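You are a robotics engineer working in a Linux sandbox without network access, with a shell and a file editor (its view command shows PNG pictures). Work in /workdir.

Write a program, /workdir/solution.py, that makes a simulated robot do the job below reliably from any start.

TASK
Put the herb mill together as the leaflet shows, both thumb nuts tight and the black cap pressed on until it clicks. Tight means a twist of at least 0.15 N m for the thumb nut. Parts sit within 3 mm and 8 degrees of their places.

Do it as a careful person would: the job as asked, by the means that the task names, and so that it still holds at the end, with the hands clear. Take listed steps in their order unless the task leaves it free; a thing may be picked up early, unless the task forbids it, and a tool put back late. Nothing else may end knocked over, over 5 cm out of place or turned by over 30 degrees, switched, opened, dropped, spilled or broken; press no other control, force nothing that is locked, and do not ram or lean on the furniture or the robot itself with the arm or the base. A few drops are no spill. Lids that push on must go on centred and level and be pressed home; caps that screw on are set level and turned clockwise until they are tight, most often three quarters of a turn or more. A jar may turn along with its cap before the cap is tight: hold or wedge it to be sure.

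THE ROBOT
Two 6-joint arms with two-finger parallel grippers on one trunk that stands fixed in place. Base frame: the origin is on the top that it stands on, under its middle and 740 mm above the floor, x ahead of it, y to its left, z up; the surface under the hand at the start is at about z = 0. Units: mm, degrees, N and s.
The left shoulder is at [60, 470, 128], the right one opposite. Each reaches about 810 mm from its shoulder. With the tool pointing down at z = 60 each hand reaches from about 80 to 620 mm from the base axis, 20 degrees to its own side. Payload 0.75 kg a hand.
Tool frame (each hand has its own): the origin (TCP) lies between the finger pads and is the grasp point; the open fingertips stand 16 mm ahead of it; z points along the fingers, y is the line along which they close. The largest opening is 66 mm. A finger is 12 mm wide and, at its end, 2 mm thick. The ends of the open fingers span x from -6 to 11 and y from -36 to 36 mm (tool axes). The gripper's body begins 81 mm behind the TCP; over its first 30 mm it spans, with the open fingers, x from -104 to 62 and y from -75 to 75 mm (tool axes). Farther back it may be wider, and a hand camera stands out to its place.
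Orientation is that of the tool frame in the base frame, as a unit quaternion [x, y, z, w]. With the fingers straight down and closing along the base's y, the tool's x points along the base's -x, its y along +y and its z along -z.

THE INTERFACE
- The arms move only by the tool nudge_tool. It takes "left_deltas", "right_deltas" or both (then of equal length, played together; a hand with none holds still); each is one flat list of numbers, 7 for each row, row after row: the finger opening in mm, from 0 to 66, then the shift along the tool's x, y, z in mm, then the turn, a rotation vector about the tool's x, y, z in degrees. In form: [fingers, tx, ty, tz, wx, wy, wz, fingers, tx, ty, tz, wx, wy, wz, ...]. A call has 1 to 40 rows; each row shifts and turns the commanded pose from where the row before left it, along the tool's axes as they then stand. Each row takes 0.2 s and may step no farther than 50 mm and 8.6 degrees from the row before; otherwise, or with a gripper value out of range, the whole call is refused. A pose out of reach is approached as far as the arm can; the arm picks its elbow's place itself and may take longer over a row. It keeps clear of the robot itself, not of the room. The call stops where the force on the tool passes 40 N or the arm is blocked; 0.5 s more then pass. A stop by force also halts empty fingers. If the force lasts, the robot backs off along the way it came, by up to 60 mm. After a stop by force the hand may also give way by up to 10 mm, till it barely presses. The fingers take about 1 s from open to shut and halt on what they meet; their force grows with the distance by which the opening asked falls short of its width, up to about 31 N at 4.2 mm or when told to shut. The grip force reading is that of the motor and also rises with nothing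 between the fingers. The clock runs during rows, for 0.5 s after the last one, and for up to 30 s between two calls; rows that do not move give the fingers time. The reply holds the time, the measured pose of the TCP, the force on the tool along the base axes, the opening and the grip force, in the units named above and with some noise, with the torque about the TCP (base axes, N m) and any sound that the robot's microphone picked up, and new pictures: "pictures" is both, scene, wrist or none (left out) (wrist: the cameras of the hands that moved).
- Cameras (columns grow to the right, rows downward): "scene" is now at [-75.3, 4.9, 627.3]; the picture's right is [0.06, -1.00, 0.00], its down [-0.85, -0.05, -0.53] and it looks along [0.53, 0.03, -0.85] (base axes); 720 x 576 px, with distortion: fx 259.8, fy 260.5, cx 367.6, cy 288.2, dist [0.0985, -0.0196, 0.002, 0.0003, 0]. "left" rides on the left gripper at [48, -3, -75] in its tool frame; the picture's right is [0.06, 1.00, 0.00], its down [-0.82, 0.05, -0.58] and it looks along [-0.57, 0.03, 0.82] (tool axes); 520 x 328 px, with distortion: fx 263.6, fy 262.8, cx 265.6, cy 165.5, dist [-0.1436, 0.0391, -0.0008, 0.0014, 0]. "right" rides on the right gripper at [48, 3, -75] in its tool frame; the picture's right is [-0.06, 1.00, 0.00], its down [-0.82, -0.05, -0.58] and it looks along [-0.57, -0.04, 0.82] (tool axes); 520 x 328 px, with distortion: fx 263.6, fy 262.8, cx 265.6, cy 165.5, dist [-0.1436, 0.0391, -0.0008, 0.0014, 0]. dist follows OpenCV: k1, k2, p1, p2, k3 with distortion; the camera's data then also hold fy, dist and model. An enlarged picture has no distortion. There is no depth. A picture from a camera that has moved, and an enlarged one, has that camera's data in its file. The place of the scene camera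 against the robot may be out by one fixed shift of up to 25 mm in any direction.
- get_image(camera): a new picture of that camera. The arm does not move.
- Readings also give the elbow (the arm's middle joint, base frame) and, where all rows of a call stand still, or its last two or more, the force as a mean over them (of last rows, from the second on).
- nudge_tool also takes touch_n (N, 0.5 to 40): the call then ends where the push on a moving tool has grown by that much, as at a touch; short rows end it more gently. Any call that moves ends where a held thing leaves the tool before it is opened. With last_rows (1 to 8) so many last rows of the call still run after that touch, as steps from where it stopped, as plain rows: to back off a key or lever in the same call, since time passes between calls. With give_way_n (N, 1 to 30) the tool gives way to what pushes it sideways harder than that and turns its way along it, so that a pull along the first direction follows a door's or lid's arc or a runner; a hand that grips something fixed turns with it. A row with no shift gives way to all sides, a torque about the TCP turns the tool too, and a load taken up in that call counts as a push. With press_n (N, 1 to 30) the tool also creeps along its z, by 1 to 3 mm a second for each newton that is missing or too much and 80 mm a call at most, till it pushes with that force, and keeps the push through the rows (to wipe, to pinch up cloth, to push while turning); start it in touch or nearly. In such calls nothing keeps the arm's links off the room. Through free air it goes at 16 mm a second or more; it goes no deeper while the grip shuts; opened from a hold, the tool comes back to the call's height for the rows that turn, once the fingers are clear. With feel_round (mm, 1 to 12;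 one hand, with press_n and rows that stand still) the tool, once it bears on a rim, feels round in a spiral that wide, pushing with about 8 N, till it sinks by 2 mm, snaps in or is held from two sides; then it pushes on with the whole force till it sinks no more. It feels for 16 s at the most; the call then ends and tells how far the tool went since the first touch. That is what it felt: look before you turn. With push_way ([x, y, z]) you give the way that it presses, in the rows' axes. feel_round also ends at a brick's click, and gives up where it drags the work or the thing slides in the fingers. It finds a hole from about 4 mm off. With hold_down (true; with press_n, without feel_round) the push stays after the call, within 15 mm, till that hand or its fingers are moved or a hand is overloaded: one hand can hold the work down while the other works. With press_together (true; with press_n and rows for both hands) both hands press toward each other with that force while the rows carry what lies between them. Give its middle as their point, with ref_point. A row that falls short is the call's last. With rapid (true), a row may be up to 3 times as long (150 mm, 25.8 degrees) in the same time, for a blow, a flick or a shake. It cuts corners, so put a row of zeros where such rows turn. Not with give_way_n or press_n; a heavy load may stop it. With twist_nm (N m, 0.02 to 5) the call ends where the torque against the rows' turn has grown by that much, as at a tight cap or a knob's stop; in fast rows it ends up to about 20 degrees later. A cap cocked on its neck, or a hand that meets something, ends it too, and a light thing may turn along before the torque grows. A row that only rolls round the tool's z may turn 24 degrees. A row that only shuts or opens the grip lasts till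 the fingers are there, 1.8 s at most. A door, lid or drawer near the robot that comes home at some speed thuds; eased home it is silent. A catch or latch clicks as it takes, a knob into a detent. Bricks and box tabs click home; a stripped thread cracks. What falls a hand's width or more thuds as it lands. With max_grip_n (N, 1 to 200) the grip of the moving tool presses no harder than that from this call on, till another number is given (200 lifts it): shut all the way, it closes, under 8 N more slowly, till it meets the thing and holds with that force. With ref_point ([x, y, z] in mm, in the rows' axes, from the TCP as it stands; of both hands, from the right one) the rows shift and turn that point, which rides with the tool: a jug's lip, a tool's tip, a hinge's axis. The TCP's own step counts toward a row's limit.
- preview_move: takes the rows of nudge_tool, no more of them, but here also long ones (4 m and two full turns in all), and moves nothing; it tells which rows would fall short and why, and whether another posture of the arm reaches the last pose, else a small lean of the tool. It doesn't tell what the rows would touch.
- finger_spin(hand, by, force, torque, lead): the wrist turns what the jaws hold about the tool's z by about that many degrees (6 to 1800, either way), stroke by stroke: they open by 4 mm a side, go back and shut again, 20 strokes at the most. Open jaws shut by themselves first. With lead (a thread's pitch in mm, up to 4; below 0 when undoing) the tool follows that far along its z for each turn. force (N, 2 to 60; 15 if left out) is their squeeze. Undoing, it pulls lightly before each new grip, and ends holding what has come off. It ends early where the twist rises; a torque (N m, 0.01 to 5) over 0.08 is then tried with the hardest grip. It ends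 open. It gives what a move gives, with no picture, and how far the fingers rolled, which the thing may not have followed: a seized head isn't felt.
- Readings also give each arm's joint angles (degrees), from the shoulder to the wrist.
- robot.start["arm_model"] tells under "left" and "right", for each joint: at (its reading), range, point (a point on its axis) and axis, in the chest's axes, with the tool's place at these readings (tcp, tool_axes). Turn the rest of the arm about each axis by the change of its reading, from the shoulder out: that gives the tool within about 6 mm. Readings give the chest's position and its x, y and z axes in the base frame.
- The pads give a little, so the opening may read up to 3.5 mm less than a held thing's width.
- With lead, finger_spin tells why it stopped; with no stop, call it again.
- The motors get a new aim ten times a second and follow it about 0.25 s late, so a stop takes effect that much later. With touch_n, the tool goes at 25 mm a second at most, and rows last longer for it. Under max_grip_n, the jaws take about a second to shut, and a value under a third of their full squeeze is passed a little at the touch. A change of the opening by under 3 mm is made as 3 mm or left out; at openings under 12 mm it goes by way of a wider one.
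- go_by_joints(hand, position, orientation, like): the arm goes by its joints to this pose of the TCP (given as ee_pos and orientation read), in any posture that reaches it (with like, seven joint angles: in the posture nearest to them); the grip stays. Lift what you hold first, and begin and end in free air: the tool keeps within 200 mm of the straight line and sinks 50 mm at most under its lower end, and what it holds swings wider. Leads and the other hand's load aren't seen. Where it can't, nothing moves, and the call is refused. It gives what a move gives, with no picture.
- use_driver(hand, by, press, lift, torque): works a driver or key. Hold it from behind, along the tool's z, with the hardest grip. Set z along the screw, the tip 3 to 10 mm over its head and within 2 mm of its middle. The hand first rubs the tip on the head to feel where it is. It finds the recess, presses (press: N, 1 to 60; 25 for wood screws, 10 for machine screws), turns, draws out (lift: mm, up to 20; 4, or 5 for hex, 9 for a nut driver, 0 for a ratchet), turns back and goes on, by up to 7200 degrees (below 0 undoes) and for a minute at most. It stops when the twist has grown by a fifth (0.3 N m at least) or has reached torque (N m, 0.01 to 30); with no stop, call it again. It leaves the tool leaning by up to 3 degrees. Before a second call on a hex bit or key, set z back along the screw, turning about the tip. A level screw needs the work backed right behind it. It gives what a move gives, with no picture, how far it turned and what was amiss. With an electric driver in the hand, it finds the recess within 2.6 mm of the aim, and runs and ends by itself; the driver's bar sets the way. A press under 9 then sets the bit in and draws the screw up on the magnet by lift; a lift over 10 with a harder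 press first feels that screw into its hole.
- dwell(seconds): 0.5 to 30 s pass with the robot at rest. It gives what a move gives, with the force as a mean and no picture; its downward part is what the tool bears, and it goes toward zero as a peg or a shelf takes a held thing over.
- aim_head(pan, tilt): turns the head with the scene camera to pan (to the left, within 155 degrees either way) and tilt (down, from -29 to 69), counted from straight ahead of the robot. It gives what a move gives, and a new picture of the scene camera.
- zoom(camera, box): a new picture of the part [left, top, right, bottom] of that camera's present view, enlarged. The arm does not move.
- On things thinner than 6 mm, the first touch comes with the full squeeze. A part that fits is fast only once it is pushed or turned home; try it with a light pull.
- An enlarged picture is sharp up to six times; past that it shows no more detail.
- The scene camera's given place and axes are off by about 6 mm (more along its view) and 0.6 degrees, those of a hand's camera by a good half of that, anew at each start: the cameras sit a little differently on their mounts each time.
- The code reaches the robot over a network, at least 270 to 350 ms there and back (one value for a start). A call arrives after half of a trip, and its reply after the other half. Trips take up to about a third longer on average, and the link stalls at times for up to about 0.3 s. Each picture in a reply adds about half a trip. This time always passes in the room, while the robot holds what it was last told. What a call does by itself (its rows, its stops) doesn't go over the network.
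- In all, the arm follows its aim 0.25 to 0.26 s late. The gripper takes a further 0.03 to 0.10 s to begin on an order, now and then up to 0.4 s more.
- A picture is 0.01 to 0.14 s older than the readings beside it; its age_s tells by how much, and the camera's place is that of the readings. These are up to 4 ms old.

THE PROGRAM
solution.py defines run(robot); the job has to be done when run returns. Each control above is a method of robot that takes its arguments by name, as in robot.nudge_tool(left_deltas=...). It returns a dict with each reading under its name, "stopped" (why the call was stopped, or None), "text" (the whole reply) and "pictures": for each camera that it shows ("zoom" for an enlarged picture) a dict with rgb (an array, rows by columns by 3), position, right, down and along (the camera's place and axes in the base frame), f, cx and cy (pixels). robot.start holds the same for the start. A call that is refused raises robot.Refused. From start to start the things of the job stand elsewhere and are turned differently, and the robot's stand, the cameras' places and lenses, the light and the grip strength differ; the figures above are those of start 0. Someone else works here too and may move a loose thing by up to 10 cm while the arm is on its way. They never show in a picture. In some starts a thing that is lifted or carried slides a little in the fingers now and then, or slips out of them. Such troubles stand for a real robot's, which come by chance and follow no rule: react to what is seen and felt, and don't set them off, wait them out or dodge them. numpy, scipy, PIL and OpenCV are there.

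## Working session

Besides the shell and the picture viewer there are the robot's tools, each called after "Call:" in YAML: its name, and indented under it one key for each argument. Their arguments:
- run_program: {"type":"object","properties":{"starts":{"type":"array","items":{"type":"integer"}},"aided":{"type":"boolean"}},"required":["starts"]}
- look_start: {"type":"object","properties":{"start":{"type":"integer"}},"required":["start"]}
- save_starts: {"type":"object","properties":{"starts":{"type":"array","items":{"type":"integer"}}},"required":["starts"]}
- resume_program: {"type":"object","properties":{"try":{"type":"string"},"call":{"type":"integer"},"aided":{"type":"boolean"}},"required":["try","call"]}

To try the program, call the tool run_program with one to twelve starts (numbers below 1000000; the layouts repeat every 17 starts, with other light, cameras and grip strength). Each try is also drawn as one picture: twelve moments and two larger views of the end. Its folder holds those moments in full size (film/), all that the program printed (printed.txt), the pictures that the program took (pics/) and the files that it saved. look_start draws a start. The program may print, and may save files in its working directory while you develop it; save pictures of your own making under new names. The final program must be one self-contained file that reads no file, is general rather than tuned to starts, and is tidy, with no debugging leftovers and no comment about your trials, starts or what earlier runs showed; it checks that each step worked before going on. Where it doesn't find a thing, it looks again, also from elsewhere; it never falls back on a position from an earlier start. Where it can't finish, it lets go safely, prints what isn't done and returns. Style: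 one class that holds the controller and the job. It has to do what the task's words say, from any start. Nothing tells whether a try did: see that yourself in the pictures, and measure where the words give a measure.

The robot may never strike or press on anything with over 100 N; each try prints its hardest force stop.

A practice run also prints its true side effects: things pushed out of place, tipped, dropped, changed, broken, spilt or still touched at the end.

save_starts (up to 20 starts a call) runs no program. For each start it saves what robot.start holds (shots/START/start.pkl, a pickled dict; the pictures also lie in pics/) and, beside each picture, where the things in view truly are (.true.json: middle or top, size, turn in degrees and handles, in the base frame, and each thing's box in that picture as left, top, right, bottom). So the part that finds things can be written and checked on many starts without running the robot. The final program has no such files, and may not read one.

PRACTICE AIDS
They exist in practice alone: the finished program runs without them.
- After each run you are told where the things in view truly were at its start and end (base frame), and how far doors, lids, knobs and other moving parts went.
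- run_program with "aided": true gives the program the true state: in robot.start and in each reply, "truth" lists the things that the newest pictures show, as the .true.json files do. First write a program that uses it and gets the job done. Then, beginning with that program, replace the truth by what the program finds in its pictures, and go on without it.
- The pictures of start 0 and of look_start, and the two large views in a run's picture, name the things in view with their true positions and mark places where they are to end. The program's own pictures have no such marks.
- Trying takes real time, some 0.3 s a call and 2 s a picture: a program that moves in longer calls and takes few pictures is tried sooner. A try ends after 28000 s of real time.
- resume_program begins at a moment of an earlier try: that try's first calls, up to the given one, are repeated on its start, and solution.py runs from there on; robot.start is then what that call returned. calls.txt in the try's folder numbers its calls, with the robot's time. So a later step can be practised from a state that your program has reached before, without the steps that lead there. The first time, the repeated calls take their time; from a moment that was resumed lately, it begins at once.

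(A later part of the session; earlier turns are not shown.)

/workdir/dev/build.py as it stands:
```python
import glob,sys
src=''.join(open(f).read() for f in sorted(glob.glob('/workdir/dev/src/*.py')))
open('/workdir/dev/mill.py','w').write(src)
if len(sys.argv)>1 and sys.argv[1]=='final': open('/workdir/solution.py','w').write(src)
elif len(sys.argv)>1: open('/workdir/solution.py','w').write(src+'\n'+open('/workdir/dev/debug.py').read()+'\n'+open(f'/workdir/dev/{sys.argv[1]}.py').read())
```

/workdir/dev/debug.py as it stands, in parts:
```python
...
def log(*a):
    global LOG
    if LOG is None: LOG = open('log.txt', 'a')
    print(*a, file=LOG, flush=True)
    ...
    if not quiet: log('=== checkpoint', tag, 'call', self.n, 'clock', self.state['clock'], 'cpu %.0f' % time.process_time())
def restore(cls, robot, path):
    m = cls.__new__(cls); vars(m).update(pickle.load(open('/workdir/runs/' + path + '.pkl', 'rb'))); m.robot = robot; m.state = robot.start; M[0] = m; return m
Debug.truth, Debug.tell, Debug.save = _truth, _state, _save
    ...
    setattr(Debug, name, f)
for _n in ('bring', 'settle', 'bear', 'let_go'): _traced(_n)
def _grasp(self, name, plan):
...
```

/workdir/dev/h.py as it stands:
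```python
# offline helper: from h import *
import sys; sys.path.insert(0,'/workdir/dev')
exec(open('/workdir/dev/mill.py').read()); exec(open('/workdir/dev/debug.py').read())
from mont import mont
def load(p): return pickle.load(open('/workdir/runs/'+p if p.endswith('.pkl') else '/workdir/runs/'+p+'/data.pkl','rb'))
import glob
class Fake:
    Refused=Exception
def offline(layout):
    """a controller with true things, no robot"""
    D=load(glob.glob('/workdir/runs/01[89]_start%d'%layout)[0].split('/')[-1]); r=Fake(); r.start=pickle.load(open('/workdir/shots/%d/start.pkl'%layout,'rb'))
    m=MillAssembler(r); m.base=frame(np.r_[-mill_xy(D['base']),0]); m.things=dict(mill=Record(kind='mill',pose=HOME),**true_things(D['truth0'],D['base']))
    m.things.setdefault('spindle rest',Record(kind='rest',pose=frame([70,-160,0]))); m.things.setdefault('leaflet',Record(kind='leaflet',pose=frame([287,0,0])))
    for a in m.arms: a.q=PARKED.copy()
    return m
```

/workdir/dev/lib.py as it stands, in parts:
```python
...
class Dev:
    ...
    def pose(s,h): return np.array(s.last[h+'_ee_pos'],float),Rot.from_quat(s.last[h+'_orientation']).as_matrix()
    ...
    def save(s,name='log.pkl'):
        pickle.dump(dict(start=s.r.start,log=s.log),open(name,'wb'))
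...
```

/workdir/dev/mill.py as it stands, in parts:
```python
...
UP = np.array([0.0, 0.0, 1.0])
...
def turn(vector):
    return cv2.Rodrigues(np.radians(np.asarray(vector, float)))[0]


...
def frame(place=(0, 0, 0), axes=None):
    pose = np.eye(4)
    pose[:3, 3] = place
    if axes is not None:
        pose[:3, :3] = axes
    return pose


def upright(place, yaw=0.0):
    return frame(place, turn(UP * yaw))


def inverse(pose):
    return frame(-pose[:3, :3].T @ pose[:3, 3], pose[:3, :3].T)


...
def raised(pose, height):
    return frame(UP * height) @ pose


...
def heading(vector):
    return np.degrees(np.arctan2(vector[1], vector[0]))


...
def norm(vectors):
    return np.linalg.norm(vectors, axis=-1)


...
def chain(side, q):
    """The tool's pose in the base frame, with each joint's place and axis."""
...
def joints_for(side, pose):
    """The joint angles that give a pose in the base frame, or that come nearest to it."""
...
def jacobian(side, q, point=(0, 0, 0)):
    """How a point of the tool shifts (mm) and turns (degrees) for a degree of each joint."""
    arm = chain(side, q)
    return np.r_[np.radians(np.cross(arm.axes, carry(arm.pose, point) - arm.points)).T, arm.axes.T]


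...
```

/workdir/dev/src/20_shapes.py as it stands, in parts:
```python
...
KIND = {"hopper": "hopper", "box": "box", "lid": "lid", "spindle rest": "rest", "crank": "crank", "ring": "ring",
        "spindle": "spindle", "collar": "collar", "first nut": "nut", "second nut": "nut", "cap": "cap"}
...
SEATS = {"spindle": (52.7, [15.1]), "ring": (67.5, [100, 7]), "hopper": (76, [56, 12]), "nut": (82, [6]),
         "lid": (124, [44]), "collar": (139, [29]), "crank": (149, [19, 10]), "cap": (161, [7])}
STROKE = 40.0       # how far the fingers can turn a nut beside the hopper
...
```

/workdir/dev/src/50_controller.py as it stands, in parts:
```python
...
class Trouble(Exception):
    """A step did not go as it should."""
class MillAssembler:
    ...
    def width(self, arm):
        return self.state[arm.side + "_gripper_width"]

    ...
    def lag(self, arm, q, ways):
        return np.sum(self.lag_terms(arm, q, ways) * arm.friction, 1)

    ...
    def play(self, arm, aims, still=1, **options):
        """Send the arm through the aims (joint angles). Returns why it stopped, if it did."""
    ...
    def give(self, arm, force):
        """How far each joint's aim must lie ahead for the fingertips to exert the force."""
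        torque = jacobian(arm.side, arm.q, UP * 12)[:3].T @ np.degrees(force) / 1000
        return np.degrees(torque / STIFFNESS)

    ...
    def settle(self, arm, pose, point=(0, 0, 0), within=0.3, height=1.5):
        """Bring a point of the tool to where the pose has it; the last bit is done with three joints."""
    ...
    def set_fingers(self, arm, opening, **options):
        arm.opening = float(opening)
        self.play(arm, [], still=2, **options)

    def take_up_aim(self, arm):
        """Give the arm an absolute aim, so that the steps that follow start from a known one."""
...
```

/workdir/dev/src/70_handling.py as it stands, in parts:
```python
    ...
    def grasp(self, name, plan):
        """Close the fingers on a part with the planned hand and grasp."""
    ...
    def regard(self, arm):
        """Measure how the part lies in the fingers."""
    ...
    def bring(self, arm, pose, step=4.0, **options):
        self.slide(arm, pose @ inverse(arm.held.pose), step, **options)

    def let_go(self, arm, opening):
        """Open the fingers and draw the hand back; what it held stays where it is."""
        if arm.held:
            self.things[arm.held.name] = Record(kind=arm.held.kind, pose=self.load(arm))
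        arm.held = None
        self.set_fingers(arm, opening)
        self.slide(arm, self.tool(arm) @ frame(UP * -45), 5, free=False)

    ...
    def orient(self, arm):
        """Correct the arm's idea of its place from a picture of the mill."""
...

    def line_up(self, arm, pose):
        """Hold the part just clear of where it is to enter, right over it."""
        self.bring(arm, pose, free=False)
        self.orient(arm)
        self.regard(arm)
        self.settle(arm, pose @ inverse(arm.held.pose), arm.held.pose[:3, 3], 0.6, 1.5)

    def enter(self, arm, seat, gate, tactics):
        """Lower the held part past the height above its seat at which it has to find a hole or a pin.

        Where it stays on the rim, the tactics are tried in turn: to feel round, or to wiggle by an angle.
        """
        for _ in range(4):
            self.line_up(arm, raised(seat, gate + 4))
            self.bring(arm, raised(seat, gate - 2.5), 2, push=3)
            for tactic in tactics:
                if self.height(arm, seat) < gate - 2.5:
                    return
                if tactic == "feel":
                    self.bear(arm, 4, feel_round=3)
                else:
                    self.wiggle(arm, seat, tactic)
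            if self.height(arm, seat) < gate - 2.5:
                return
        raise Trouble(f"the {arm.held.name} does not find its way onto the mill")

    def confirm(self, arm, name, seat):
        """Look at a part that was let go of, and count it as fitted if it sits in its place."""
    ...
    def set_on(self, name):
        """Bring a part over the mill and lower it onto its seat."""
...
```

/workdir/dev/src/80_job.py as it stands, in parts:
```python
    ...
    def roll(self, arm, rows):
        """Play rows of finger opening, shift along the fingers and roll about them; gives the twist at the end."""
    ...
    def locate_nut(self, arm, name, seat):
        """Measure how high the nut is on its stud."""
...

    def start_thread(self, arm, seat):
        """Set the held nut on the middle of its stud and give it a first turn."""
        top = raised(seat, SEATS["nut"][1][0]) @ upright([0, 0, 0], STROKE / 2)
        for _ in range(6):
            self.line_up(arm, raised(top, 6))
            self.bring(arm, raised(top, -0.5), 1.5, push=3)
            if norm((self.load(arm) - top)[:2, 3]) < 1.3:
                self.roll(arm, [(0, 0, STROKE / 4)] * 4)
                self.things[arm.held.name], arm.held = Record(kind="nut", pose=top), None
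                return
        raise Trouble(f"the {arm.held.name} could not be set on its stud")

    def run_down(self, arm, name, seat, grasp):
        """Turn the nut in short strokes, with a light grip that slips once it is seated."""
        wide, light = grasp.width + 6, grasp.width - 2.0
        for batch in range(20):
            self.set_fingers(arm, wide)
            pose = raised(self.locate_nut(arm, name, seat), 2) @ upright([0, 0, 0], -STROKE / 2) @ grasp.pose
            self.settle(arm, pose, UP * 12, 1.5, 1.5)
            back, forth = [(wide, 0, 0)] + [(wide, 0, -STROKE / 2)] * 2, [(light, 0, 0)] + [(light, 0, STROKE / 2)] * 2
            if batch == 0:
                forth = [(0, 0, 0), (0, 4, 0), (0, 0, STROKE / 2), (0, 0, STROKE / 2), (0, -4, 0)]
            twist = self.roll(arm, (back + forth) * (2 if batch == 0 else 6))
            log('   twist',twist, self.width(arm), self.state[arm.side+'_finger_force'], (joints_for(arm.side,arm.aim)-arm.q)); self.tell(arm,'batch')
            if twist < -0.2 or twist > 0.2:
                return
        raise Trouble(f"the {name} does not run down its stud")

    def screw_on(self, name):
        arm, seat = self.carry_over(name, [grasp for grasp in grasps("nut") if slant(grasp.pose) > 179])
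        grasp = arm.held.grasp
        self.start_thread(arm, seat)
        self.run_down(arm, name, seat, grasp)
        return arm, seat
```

View /workdir/m.png

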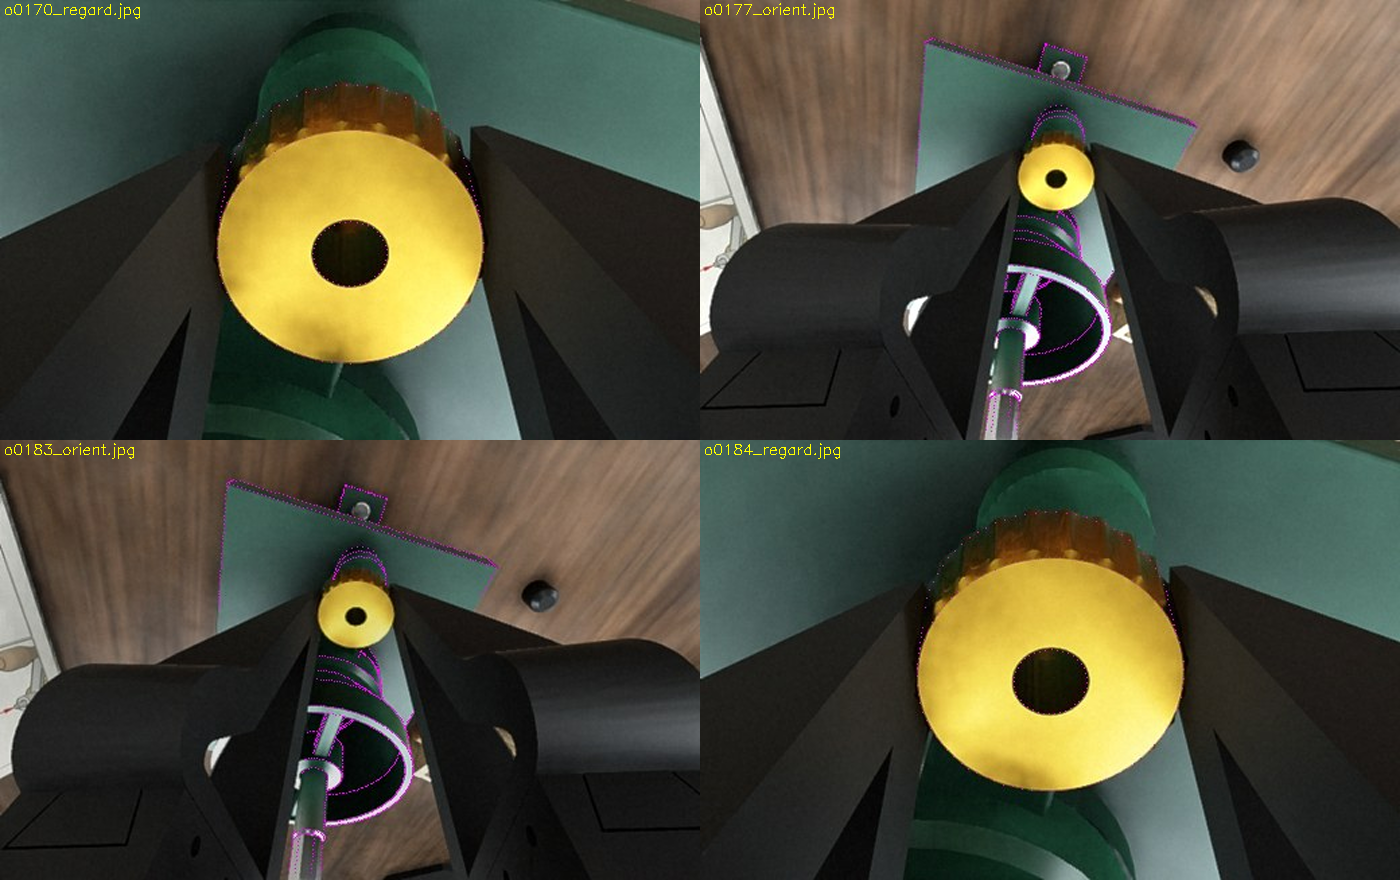

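```bash
cd /workdir/dev; cat > t17.py <<'E'
from h import *
s=pickle.load(open('/workdir/shots/0/start.pkl','rb'))
for j in s['arm_model']['left']['joints'] if isinstance(s['arm_model']['left'],dict) else s['arm_model']['left']: print(j)
for L in range(17):
    m=offline(L); print(L,-m.base[:2,3],{k[:7]:(*t.pose[:2,3].round().astype(int).tolist(),)+((round(heading(t.pose[:3,0])),) if t.kind in('box','crank','hopper') else ()) for k,t in m.things.items() if k in KIND and k!='spindle rest'})
E
python3 t17.py; grep -l "preview" x*.py p*.py 2>/dev/null; ls
```

```text
__pycache__
arm.py
ba.py
ba0.py
ba2.py
build.py
core.py
debug.py
h.py
kin.py
lib.py
mill.py
mm.py
models.py
mont.py
mv.pkl
mv2.pkl
mv3.pkl
parts0.pkl
parts0.py
src
t1.py
t10.py
t11.py
t12.py
t13.py
t14.py
t15.py
t16.py
t17.py
t2.py
t3.py
t4.py
t5.py
t6.py
t7.py
t8.py
t9.py
x1.py
x2.py
x3.py
x4.py
x5.py
x6.py
x7.py
x8.pyTraceback (most recent call last):
  File "/workdir/dev/t17.py", line 3, in <module>
    for j in s['arm_model']['left']['joints'] if isinstance(s['arm_model']['left'],dict) else s['arm_model']['left']: print(j)
             ~~~~~~~~~~~~~~~~~~~~~~^^^^^^^^^^
KeyError: 'joints'
```

```bash
cd /workdir/dev; sed -i '3s/.*/print(s["arm_model"]["left"])/' t17.py; python3 t17.py; ls -la x8.py; head -30 x8.py
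```

```text
{'at': [50.88, 11.69, 0.0, 71.15, 0.02, 98.3, 50.62], 'range': [[-175.0, 175.0], [-104.0, 70.0], [0.0, 0.0], [2.0, 178.0], [-175.0, 175.0], [-105.0, 126.0], [-175.0, 175.0]], 'point': [[60.0, 470.0, -48.0], [60.0, 470.0, 0.0], [60.0, 470.0, 0.0], [135.2, 377.6, 281.7], [260.4, 223.6, 306.7], [323.0, 146.6, 319.1], [321.6, 148.3, 214.4]], 'axis': [[0.0, 0.0, -1.0], [0.7758, 0.6309, 0.0], [0.0, 0.0, 0.0], [0.7758, 0.6309, 0.0], [-0.626, 0.7698, -0.1246], [0.7759, 0.6309, -0.0004], [0.0129, -0.0153, 0.9998]], 'slides': [False, False, False, False, False, False, False], 'tcp': [320.5, 149.7, 119.4], 'tool_axes': [[-0.9999, 0.0038, 0.0122], [0.0039, 0.9999, 0.0153], [-0.0121, 0.0153, -0.9998]]}
0 [350.  30.] {'box': (-167, 153, -132), 'spindle': (-151, 49), 'ring': (-125, -94), 'hopper': (78, 267, 131), 'lid': (-81, 366), 'collar': (-158, -404), 'crank': (-134, -276, 106), 'first n': (103, -369), 'second ': (92, -255), 'cap': (93, -72)}
1 [350.  80.] {'box': (-215, 203, 8), 'spindle': (90, -86), 'ring': (-123, 109), 'hopper': (35, 380, 76), 'lid': (-135, 316), 'collar': (-124, -21), 'crank': (133, 56, 160), 'first n': (-106, -405), 'second ': (148, -84), 'cap': (-50, -426)}
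2 [350.  30.] {'box': (0, 221, 20), 'spindle': (-7, 137), 'ring': (9, -313), 'hopper': (209, 314, 126), 'lid': (-111, 372), 'collar': (-89, -294), 'crank': (45, -515, 43), 'first n': (53, -422), 'second ': (-166, -87), 'cap': (-124, -55)}
3 [350.  30.] {'box': (-142, 91, 161), 'spindle': (136, -142), 'ring': (-12, -146), 'hopper': (113, 31, 86), 'lid': (-38, 221), 'collar': (86, -322), 'crank': (-2, -300, 114), 'first n': (-77, -227), 'second ': (-102, -94), 'cap': (-126, -52)}
4 [350.  30.] {'box': (-128, 139, 60), 'spindle': (-52, -178), 'ring': (-152, -309), 'hopper': (37, 383, 125), 'lid': (54, 198), 'collar': (-191, -8), 'crank': (83, -85, 51), 'first n': (53, -290), 'second ': (23, -413), 'cap': (-17, 104)}
5 [300.  80.] {'box': (-104, 156, -136), 'spindle': (126, -45), 'ring': (-132, 11), 'hopper': (96, 204, -107), 'lid': (-94, 331), 'collar': (-186, -265), 'crank': (-158, -83, 180), 'first n': (35, -332), 'second ': (-139, -212), 'cap': (41, -428)}
6 [300.  80.] {'box': (-95, 251, 28), 'spindle': (107, -24), 'ring': (-125, -65), 'hopper': (118, 357, -160), 'lid': (-68, 381), 'collar': (61, -305), 'crank': (-147, -312, -9), 'first n': (-117, -234), 'second ': (-235, -354), 'cap': (-86, 112)}
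7 [350.  30.] {'box': (-135, 164, 112), 'spindle': (11, 14), 'ring': (-190, -163), 'hopper': (20, 367, 78), 'lid': (-148, 305), 'collar': (-48, -133), 'crank': (-123, -191, -22), 'first n': (186, -267), 'second ': (-41, -318), 'cap': (71, -88)}
8 [200.  80.] {'box': (-49, -178, 176), 'spindle': (-102, -256), 'ring': (139, -325), 'hopper': (70, 324, 25), 'lid': (-110, 167), 'collar': (-145, 49), 'crank': (41, -290, 56), 'first n': (67, -361), 'second ': (-198, -217), 'cap': (57, -465)}
9 [350.  30.] {'box': (-168, 42, -134), 'spindle': (131, 87), 'ring': (-7, -118), 'hopper': (78, 210, 67), 'lid': (-68, 400), 'collar': (-48, -186), 'crank': (35, -281, 105), 'first n': (183, -284), 'second ': (-102, -121), 'cap': (96, -325)}
10 [350.  80.] {'box': (-188, 235, 57), 'spindle': (96, -73), 'ring': (-145, 35), 'hopper': (-9, 308, 47), 'lid': (-22, 164), 'collar': (-4, -142), 'crank': (-111, -193, -118), 'first n': (-101, -374), 'second ': (-122, -105), 'cap': (-44, -371)}
11 [300.  30.] {'box': (-219, 233, 66), 'spindle': (181, -307), 'ring': (24, -334), 'hopper': (81, 207, 114), 'lid': (-147, 21), 'collar': (-14, -168), 'crank': (-207, -305, 14), 'first n': (128, -227), 'second ': (-172, -99), 'cap': (-12, -116)}
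12 [350.  30.] {'box': (-103, 142, -103), 'spindle': (-200, -268), 'ring': (-24, -173), 'hopper': (-12, 318, 85), 'lid': (-212, 271), 'collar': (-157, -87), 'crank': (-97, -20, 154), 'first n': (-103, -285), 'second ': (-58, -405), 'cap': (-45, -469)}
13 [350.  80.] {'box': (-208, 168, -145), 'spindle': (-183, -226), 'ring': (17, -271), 'hopper': (75, 156, -103), 'lid': (2, 319), 'collar': (4, -386), 'crank': (-245, -251, -73), 'first n': (214, -296), 'second ': (-98, -383), 'cap': (16, -336)}
14 [300.  80.] {'box': (-149, -123, -92), 'spindle': (-60, 8), 'ring': (-133, 7), 'hopper': (122, 307, 0), 'lid': (-58, 186), 'collar': (71, -245), 'crank': (-20, -319, 126), 'first n': (-156, -275), 'second ': (89, -329), 'cap': (-194, -353)}
15 [350.  80.] {'box': (141, 238, -4), 'spindle': (17, -291), 'ring': (-25, -156), 'hopper': (109, 344, 19), 'lid': (-107, 345), 'collar': (-24, -434), 'crank': (-31, -328, 167), 'first n': (-58, -222), 'second ': (-126, -415), 'cap': (-111, 31)}
16 [350.  30.] {'box': (104, 147, 5), 'spindle': (145, -108), 'ring': (-45, 147), 'hopper': (51, 262, -18), 'lid': (-55, 434), 'collar': (-18, -270), 'crank': (117, 47, -82), 'first n': (134, -227), 'second ': (85, -85), 'cap': (-120, -40)}
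-rw-r--r-- 1 agent agent 531 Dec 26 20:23 x8.py
def run(robot):
    m=restore(Debug,robot,'028_start3/st/180'); arm=m.arms[1]; log(arm.friction)
    old=m.nudge
    def nudge(arm,rows,**k):
        log(rows.reshape(-1,7)); r=old(arm,rows,**k); m.tell(arm,'after'); m.look(arm,carry(frame([0,-60,88]),CLOUDS['nut']),10); m.truth('second nut'); return r
    m.nudge=nudge
    try:
        m.orient(arm); pose=upright([0,-60,91],20)
        m.settle(arm, pose @ inverse(arm.held.pose), arm.held.pose[:3, 3], 0.5, 1.5)
    except Exception: log(traceback.format_exc()); print('EXC')
```

```bash
cd /workdir; grep -l -i "preview" runs/*/solution.py | head; grep -h -i -E "fall|short|limit|clear" runs/00*/printed.txt runs/01*/printed.txt runs/01*/log.txt 2>/dev/null | cut -c1-260 | sort | uniq -c | sort -rn | head -20
```

```text
runs/013_start0/solution.py
runs/016_start0/solution.py
runs/017_start8/solution.py
      3 RuntimeError: no clear way for the left arm
      3     raise RuntimeError(f"no clear way for the {arm.side} arm")
      1 TROUBLE each, approached as far as the arm can: row 4 (row 4: the arm is stretched; short by 4.0 mm and 2.0 degrees)
      1 STOP stopped in row 4 (left hand): the force on the tool passed its limit at 41 N (the readings are from after the stop); the commanded pose is now the measured one
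      1 STOP stopped in row 3 (left hand): the force on the tool passed its limit at 49 N (the readings are from after the stop); the commanded pose is now the measured one
      1 STOP stopped in row 12 (left hand): the force on the tool passed its limit at 40 N (the readings are from after the stop); the commanded pose is now the measured one
      1 STOP stopped in row 11 (left hand): the force on the tool passed its limit at 45 N (the readings are from after the stop); the commanded pose is now the measured one
      1   #17 nudge_tool left hand out of reach, approached as far as the arm can: row 29 (row 29: the arm would meet the robot's body; short by 3.0 mm and 2.0 degrees)
```

```bash
cd /workdir; grep -n -i -B6 -A14 "preview" runs/017_start8/solution.py | tail -50; cat runs/017_start8/log.txt | cut -c1-250 | head -70;  cat runs/016_start0/log.txt | cut -c1-250 | head -50
```

```text
6-    d=Dev(robot); out=open('out.txt','w')
7-    def sync(h,q):
8-        T=fk(h,np.array(q,float)); d.call('go_by_joints',hand=h,position=list(T[:3,3]),orientation=list(Rot.from_matrix(T[:3,:3]).as_quat())); d.cmd[h]=(T[:3,3],T[:3,:3])
9-    def scan(a,b,full=False):
10-        d.cmd[h]=c0; a=np.array(a,float); b=np.array(b,float); qs=np.r_[np.linspace(q0,a,11)[1:],np.linspace(a,b,31)[1:]]; r=[]
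11-        for q in qs: T=fk(h,q); r+=d.rows(h,T[:3,3],T[:3,:3],n=1)
12:        t=robot.preview_move(**{h+'_deltas':[float(x) for k in r for x in k]})['text']
13-        m=re.search(r'\(row (\d+)',t)
14-        print(h,b,(qs[int(m.group(1))-1],t[m.start():][:260 if full else 75]) if m else 'ok',file=out)
15-    for h,o in(('left','right'),('right','left')):
16-        sync(o,[20,-20,70,0,100,0]); q0=np.array([55,9,85,0,70,0.]); sync(h,q0); c0=d.cmd[h]
17-        for q2,q3 in((-50,120),(0,100),(45,40),(60,40)): scan([70,q2,q3,0,80,0],[85,q2,q3,0,80,0])
18-        scan([0,0,100,0,80,0],[-100,0,100,0,80,0])
19-        if h=='left':
20-            for q1 in(82,90,100,115,130): scan([70,-20,120,0,80,0],[q1,-20,120,0,80,0],True)
21-    out.close()cat: runs/017_start8/log.txt: No such file or directory
cat: runs/016_start0/log.txt: No such file or directory
```

```bash
cd /workdir; cat runs/017_start8/out.txt | cut -c1-330; cat runs/016_start0/out.txt | cut -c1-200 | head -40
```

```text
left [ 85. -50. 120.   0.  80.   0.] ok
left [ 85.   0. 100.   0.  80.   0.] (array([ 77.5,   0. , 100. ,   0. ,  80. ,   0. ]), "(row 25: the arm would meet the robot's body; short by 3.0 mm and 1.0 degre")
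left [85. 45. 40.  0. 80.  0.] (array([77.5, 45. , 40. ,  0. , 80. ,  0. ]), "(row 25: the arm would meet the robot's body; short by 6.0 mm and 0.0 degre")
left [85. 60. 40.  0. 80.  0.] (array([77.5, 60. , 40. ,  0. , 80. ,  0. ]), "(row 25: the arm would meet the robot's body; short by 5.0 mm and 1.0 degre")
left [-100.    0.  100.    0.   80.    0.] (array([-66.7,   0. , 100. ,   0. ,  80. ,   0. ]), "(row 30: the arm would meet the robot's body; short by 6.0 mm and 1.0 degre")
left [ 82. -20. 120.   0.  80.   0.] ok
left [ 90. -20. 120.   0.  80.   0.] (array([ 80., -20., 120.,   0.,  80.,   0.]), "(row 25: the arm would meet the robot's body; short by 3.0 mm and 1.0 degrees; no clear posture reaches the last pose from here; it does with the tool turned by [0.0, 30.0, 0.0] degrees about the base axes)")
left [100. -20. 120.   0.  80.   0.] (array([ 78., -20., 120.,   0.,  80.,   0.]), "(row 18: the arm would meet the robot's body; short by 4.0 mm and 1.0 degrees; no clear posture reaches the last pose from here)")
left [115. -20. 120.   0.  80.   0.] (array([ 77.5, -20. , 120. ,   0. ,  80. ,   0. ]), "(row 15: the arm would meet the robot's body; short by 3.0 mm and 1.0 degrees; no clear posture reaches the last pose from here)")
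left [130. -20. 120.   0.  80.   0.] (array([ 78., -20., 120.,   0.,  80.,   0.]), "(row 14: the arm would meet the robot's body; short by 6.0 mm and 1.0 degrees; no clear posture reaches the last pose from here)")
right [ 85. -50. 120.   0.  80.   0.] ok
right [ 85.   0. 100.   0.  80.   0.] (array([ 77.5,   0. , 100. ,   0. ,  80. ,   0. ]), "(row 25: the arm would meet the robot's body; short by 3.0 mm and 1.0 degre")
right [85. 45. 40.  0. 80.  0.] (array([77.5, 45. , 40. ,  0. , 80. ,  0. ]), "(row 25: the arm would meet the robot's body; short by 5.0 mm and 0.0 degre")
right [85. 60. 40.  0. 80.  0.] (array([77.5, 60. , 40. ,  0. , 80. ,  0. ]), "(row 25: the arm would meet the robot's body; short by 5.0 mm and 1.0 degre")
right [-100.    0.  100.    0.   80.    0.] (array([-66.7,   0. , 100. ,   0. ,  80. ,   0. ]), "(row 30: the arm would meet the robot's body; short by 7.0 mm and 1.0 degre")
[ 33.  19.  78.  30.  79. -87.] [ 77.  19.  78. -30.  79.  85.] ok
[77. 19. 78.  0. 79.  0.] [ 77.  19.  78. -60.  79.   0.] ok
[77. 19. 78.  0. 79.  0.] [ 77.  19.  78.   0.  79. 160.] ok
[55.  9. 65.  0. 30.  0.] [ 55.   9.  65.   0.  30. 160.] ok
[55.  9. 65.  0. 30.  0.] [  55.    9.   65.    0.   30. -160.] ok
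[55.  9. 65.  0. 80.  0.] [ 55.   9.  65.   0.  80. 160.] ok
[55.  9. 65.  0. 80.  0.] [  55.    9.   65.    0.   80. -160.] ok
[ 55.   9.  65.   0. 100.   0.] [ 55.   9.  65.   0. 100. 160.] ok
[ 55.   9.  65.   0. 100.   0.] [  55.    9.   65.    0.  100. -160.] ok
[ 55.   9.  65.   0. 116.   0.] [ 55.   9.  65.   0. 116. 160.] ok
[ 55.   9.  65.   0. 116.   0.] [  55.    9.   65.    0.  116. -160.] ok
[55.  9. 65.  0. 80.  0.] [ 55.   9.  65. 100.  80.   0.] ok
[55.  9. 65.  0. 80.  0.] [  55.    9.   65. -100.   80.    0.] ok
[55. 19. 78.  0. 79.  0.] [145.  19.  78.   0.  79.   0.] (array([79., 19., 78.,  0., 79.,  0.]), array([149.,  13., 156.]), ' row 18, 19, 20, 21, 22, 23, 24, 25, 26, 27, 28, 29, 30, 31, 32, 33, 34, 3
[ 55.   0. 100.   0.  80.   0.] [145.   0. 100.   0.  80.   0.] (array([ 79.,   0., 100.,   0.,  80.,   0.]), array([128., 122., 176.]), ' row 18, 19, 20, 21, 22, 23, 24, 25, 26, 27, 28, 29, 30, 31, 3
[ 55. -20. 120.   0.  80.   0.] [145. -20. 120.   0.  80.   0.] (array([ 79., -20., 120.,   0.,  80.,   0.]), array([107., 226., 178.]), ' row 18, 19, 20, 21, 22, 23, 24, 25, 26, 27, 28, 29, 30, 31, 3
[55. 35. 50.  0. 90.  0.] [145.  35.  50.   0.  90.   0.] (array([79., 35., 50.,  0., 90.,  0.]), array([162., -57., 167.]), ' row 18, 19, 20, 21, 22, 23, 24, 25, 26, 27, 28, 29, 30, 31, 32, 33, 34, 3
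[ 55.  20. 100.   0.  30.   0.] [145.  20. 100.   0.  30.   0.] (array([ 79.,  20., 100.,   0.,  30.,   0.]), array([159., -39.,  67.]), ' row 18, 19, 20, 21, 22, 23, 24, 25, 26, 27, 28, 29, 30, 31, 3
[ 20.   0. 100.   0.  80.   0.] [ 20. -30. 165.   0.  45.   0.] (array([ 20., -28., 161.,   0.,  47.,   0.]), array([184., 425.,  18.]), " row 38, 39, 40 (row 38: the arm would meet the robot's body; 
[ 20.   0. 100.   0.  80.   0.] [ 20. -10. 140.   0. 110.   0.] ok
[ 20.   0. 100.   0.  80.   0.] [ 20.  25. 125.   0.  30.   0.] ok
```

```bash
cd /workdir/dev; python3 - <<'E'
import re
p='src/70_handling.py'; s=open(p).read()
old=s[s.index('    def line_up(self'):s.index('    def enter(self')]
new='''    def sinking(self, arm):
        """How the held part moves for a degree of the shoulder."""
        return self.base[:3, :3] @ jacobian(arm.side, arm.q + arm.errors[3:9], arm.held.pose[:3, 3])[:3, 1]

    def line_up(self, arm, pose):
        """Hold the part just clear of the pose, where the shoulder alone can lower it there."""
        way = self.sinking(arm)
        over = frame(4 * way / way[2]) @ pose
        self.bring(arm, over, free=False)
        self.orient(arm)
        self.regard(arm)
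        self.settle(arm, over @ inverse(arm.held.pose), arm.held.pose[:3, 3], 0.5, 1.5)

    def descend(self, arm, height, force):
        """Lower the held part with the shoulder alone, so that the other joints stay put, and press on."""
        shoulder, aim = np.eye(6)[1], joints_for(arm.side, arm.aim)
        end = arm.q + shoulder * (height - self.load(arm)[2, 3]) / self.sinking(arm)[2]
        step = shoulder * (end + self.lag(arm, end, shoulder) - aim)
        aims = [aim + step * k / 6 for k in range(1, 7)]
        if self.play(arm, aims + [aims[-1], aims[-1] + self.give(arm, UP * -force)]):
            self.take_up_aim(arm)

'''
s=s.replace(old,new)
s=s.replace('''            self.line_up(arm, raised(seat, gate + 4))
            self.bring(arm, raised(seat, gate - 2.5), 2, push=3)
''','''            self.line_up(arm, raised(seat, gate))
            self.descend(arm, seat[2, 3] + gate - 2.5, 3)
''')
open(p,'w').write(s)
p='src/80_job.py'; s=open(p).read()
old=s[s.index('    def start_thread('):s.index('    def screw_on(')]
new='''    def start_thread(self, arm, seat):
        """Set the held nut on the middle of its stud and give it a first turn."""
        top = raised(seat, SEATS["nut"][1][0]) @ upright([0, 0, 0], STROKE / 2)
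        for _ in range(4):
            self.line_up(arm, raised(top, 2))
            self.descend(arm, top[2, 3] - 0.5, 3)
            if norm((self.load(arm) - top)[:2, 3]) < 2:
                self.roll(arm, [(0, 0, STROKE / 4)] * 4)
                self.things[arm.held.name], arm.held = Record(kind="nut", pose=top), None
                return
        raise Trouble(f"the {arm.held.name} could not be set on its stud")

    def run_down(self, arm, name, seat, grasp):
        """Turn the nut in short strokes, with a light grip that slips once it is seated."""
        wide, light = grasp.width + 6, grasp.width - 2.2
        for batch in range(20):
            self.set_fingers(arm, wide)
            pose = raised(self.locate_nut(arm, name, seat), 2) @ upright([0, 0, 0], -STROKE / 2) @ grasp.pose
            self.settle(arm, pose, UP * 12, 1.5, 1.5)
            back, forth = ([(opening, 0, 0)] + [(opening, 0, way * STROKE / 2)] * 2 + [(opening, 0, 0)]
                           for opening, way in ((wide, -1), (light, 1)))
            if batch == 0:
                forth = [(0, 0, 0), (0, 4, 0), (0, 0, STROKE / 2), (0, 0, STROKE / 2), (0, -4, 0)]
            twist = self.roll(arm, (back + forth) * (2 if batch == 0 else 4))
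            log('   twist',twist, self.width(arm), self.state[arm.side+'_finger_force'], (joints_for(arm.side,arm.aim)-arm.q)); self.tell(arm,'batch')
            if abs(twist) > 0.22 and self.things[name].pose[2, 3] < 83.5:
                return
        log('not down')

'''
s=s.replace(old,new); open(p,'w').write(s)
p='debug.py'; s=open(p).read()
s=s.replace('''def restore(cls, robot, path):
''','''def restore(cls, robot, *paths):
    import glob
    def far(p):
        d = pickle.load(open(p, 'rb'))
        return sum(norm(chain(a.side, a.q).pose[:3, 3] - robot.start[a.side + '_ee_pos']) for a in d['arms'])
    path = min((f for p in paths for f in glob.glob('/workdir/runs/' + p + '.pkl')), key=far)[14:-4]; log('restored', path)
''')
s=s.replace("('bring', 'settle', 'bear', 'let_go')","('bring', 'settle', 'bear', 'let_go', 'descend')")
open(p,'w').write(s)
E
cat > x7.py <<'E'
def run(robot):
    m=restore(Debug,robot,'024_start*/st/hopper'); m.things['hopper'].pose[2,3]=76
    try:
        arm,seat=m.screw_on('second nut')
        m.roll(arm,[(29,0,0),(29,0,-20),(29,0,0),(0,0,0)])
        for k in range(8):
            t=m.roll(arm,[(0,0,0.7)]); log('   twist',t,joints_for(arm.side,arm.aim)-arm.q,arm.q[5]); 
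            if abs(t)>.45: break
        m.let_go(arm,30); m.confirm(arm,'second nut',seat); m.save('nut')
        for name in ('lid','collar','crank'): m.set_on(name); m.save(name)
    except Exception: log(traceback.format_exc()); print('EXC')
E
python3 build.py x7
```

```text
(no output)
```

Call:
resume_program:
  try: "024_start3"
  call: 153
  aided: true

```text
start 3: the program ran to its end; ended at 807 s after 187 calls; force stops 0; side effects: none; picture: runs/032_start3/film.png
truly, at the start (base frame, mm): mill box middle [208.0, 121.0, 19.0], turned 71.0 degrees; burr spindle middle [486.0, -112.0, 58.0], turned 164.0 degrees; burr ring middle [338.0, -116.0, 10.0], turned -105.0 degrees; mill hopper middle [463.0, 61.0, 24.0], turned 86.0 degrees; hopper lid middle [312.0, 251.0, 8.0], turned 37.0 degrees; setting collar middle [436.0, -292.0, 5.0], turned 113.0 degrees; crank handle middle [336.0, -243.0, 17.0], turned 114.0 degrees; thumb nut middle [273.0, -197.0, 7.0], turned 85.0 degrees; thumb nut middle [248.0, -64.0, 7.0], turned -82.0 degrees; spindle cap middle [224.0, -22.0, 8.0], turned 61.0 degrees; spindle rest middle [420.0, -130.0, 11.0], turned -90.0 degrees; leaflet middle [631.0, -1.0, 133.0], turned -88.0 degrees
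truly, at the end (base frame, mm): mill box middle [208.0, 121.0, 19.0], turned 71.0 degrees; burr spindle middle [351.0, 30.0, 111.0], turned 149.0 degrees; burr ring middle [350.0, 30.0, 78.0], turned -165.0 degrees; mill hopper middle [351.0, 30.0, 100.0], turned 90.0 degrees; hopper lid middle [351.0, 30.0, 132.0], turned 110.0 degrees; setting collar middle [351.0, 30.0, 144.0], turned -97.0 degrees; crank handle middle [336.0, -243.0, 17.0], turned 114.0 degrees; thumb nut middle [273.0, -197.0, 7.0], turned 85.0 degrees; thumb nut middle [350.0, -30.0, 89.0], turned -84.0 degrees; spindle cap middle [224.0, -22.0, 8.0], turned 61.0 degrees; spindle rest middle [420.0, -130.0, 11.0], turned -90.0 degrees; leaflet middle [631.0, -1.0, 133.0], turned -88.0 degrees
EXC
```

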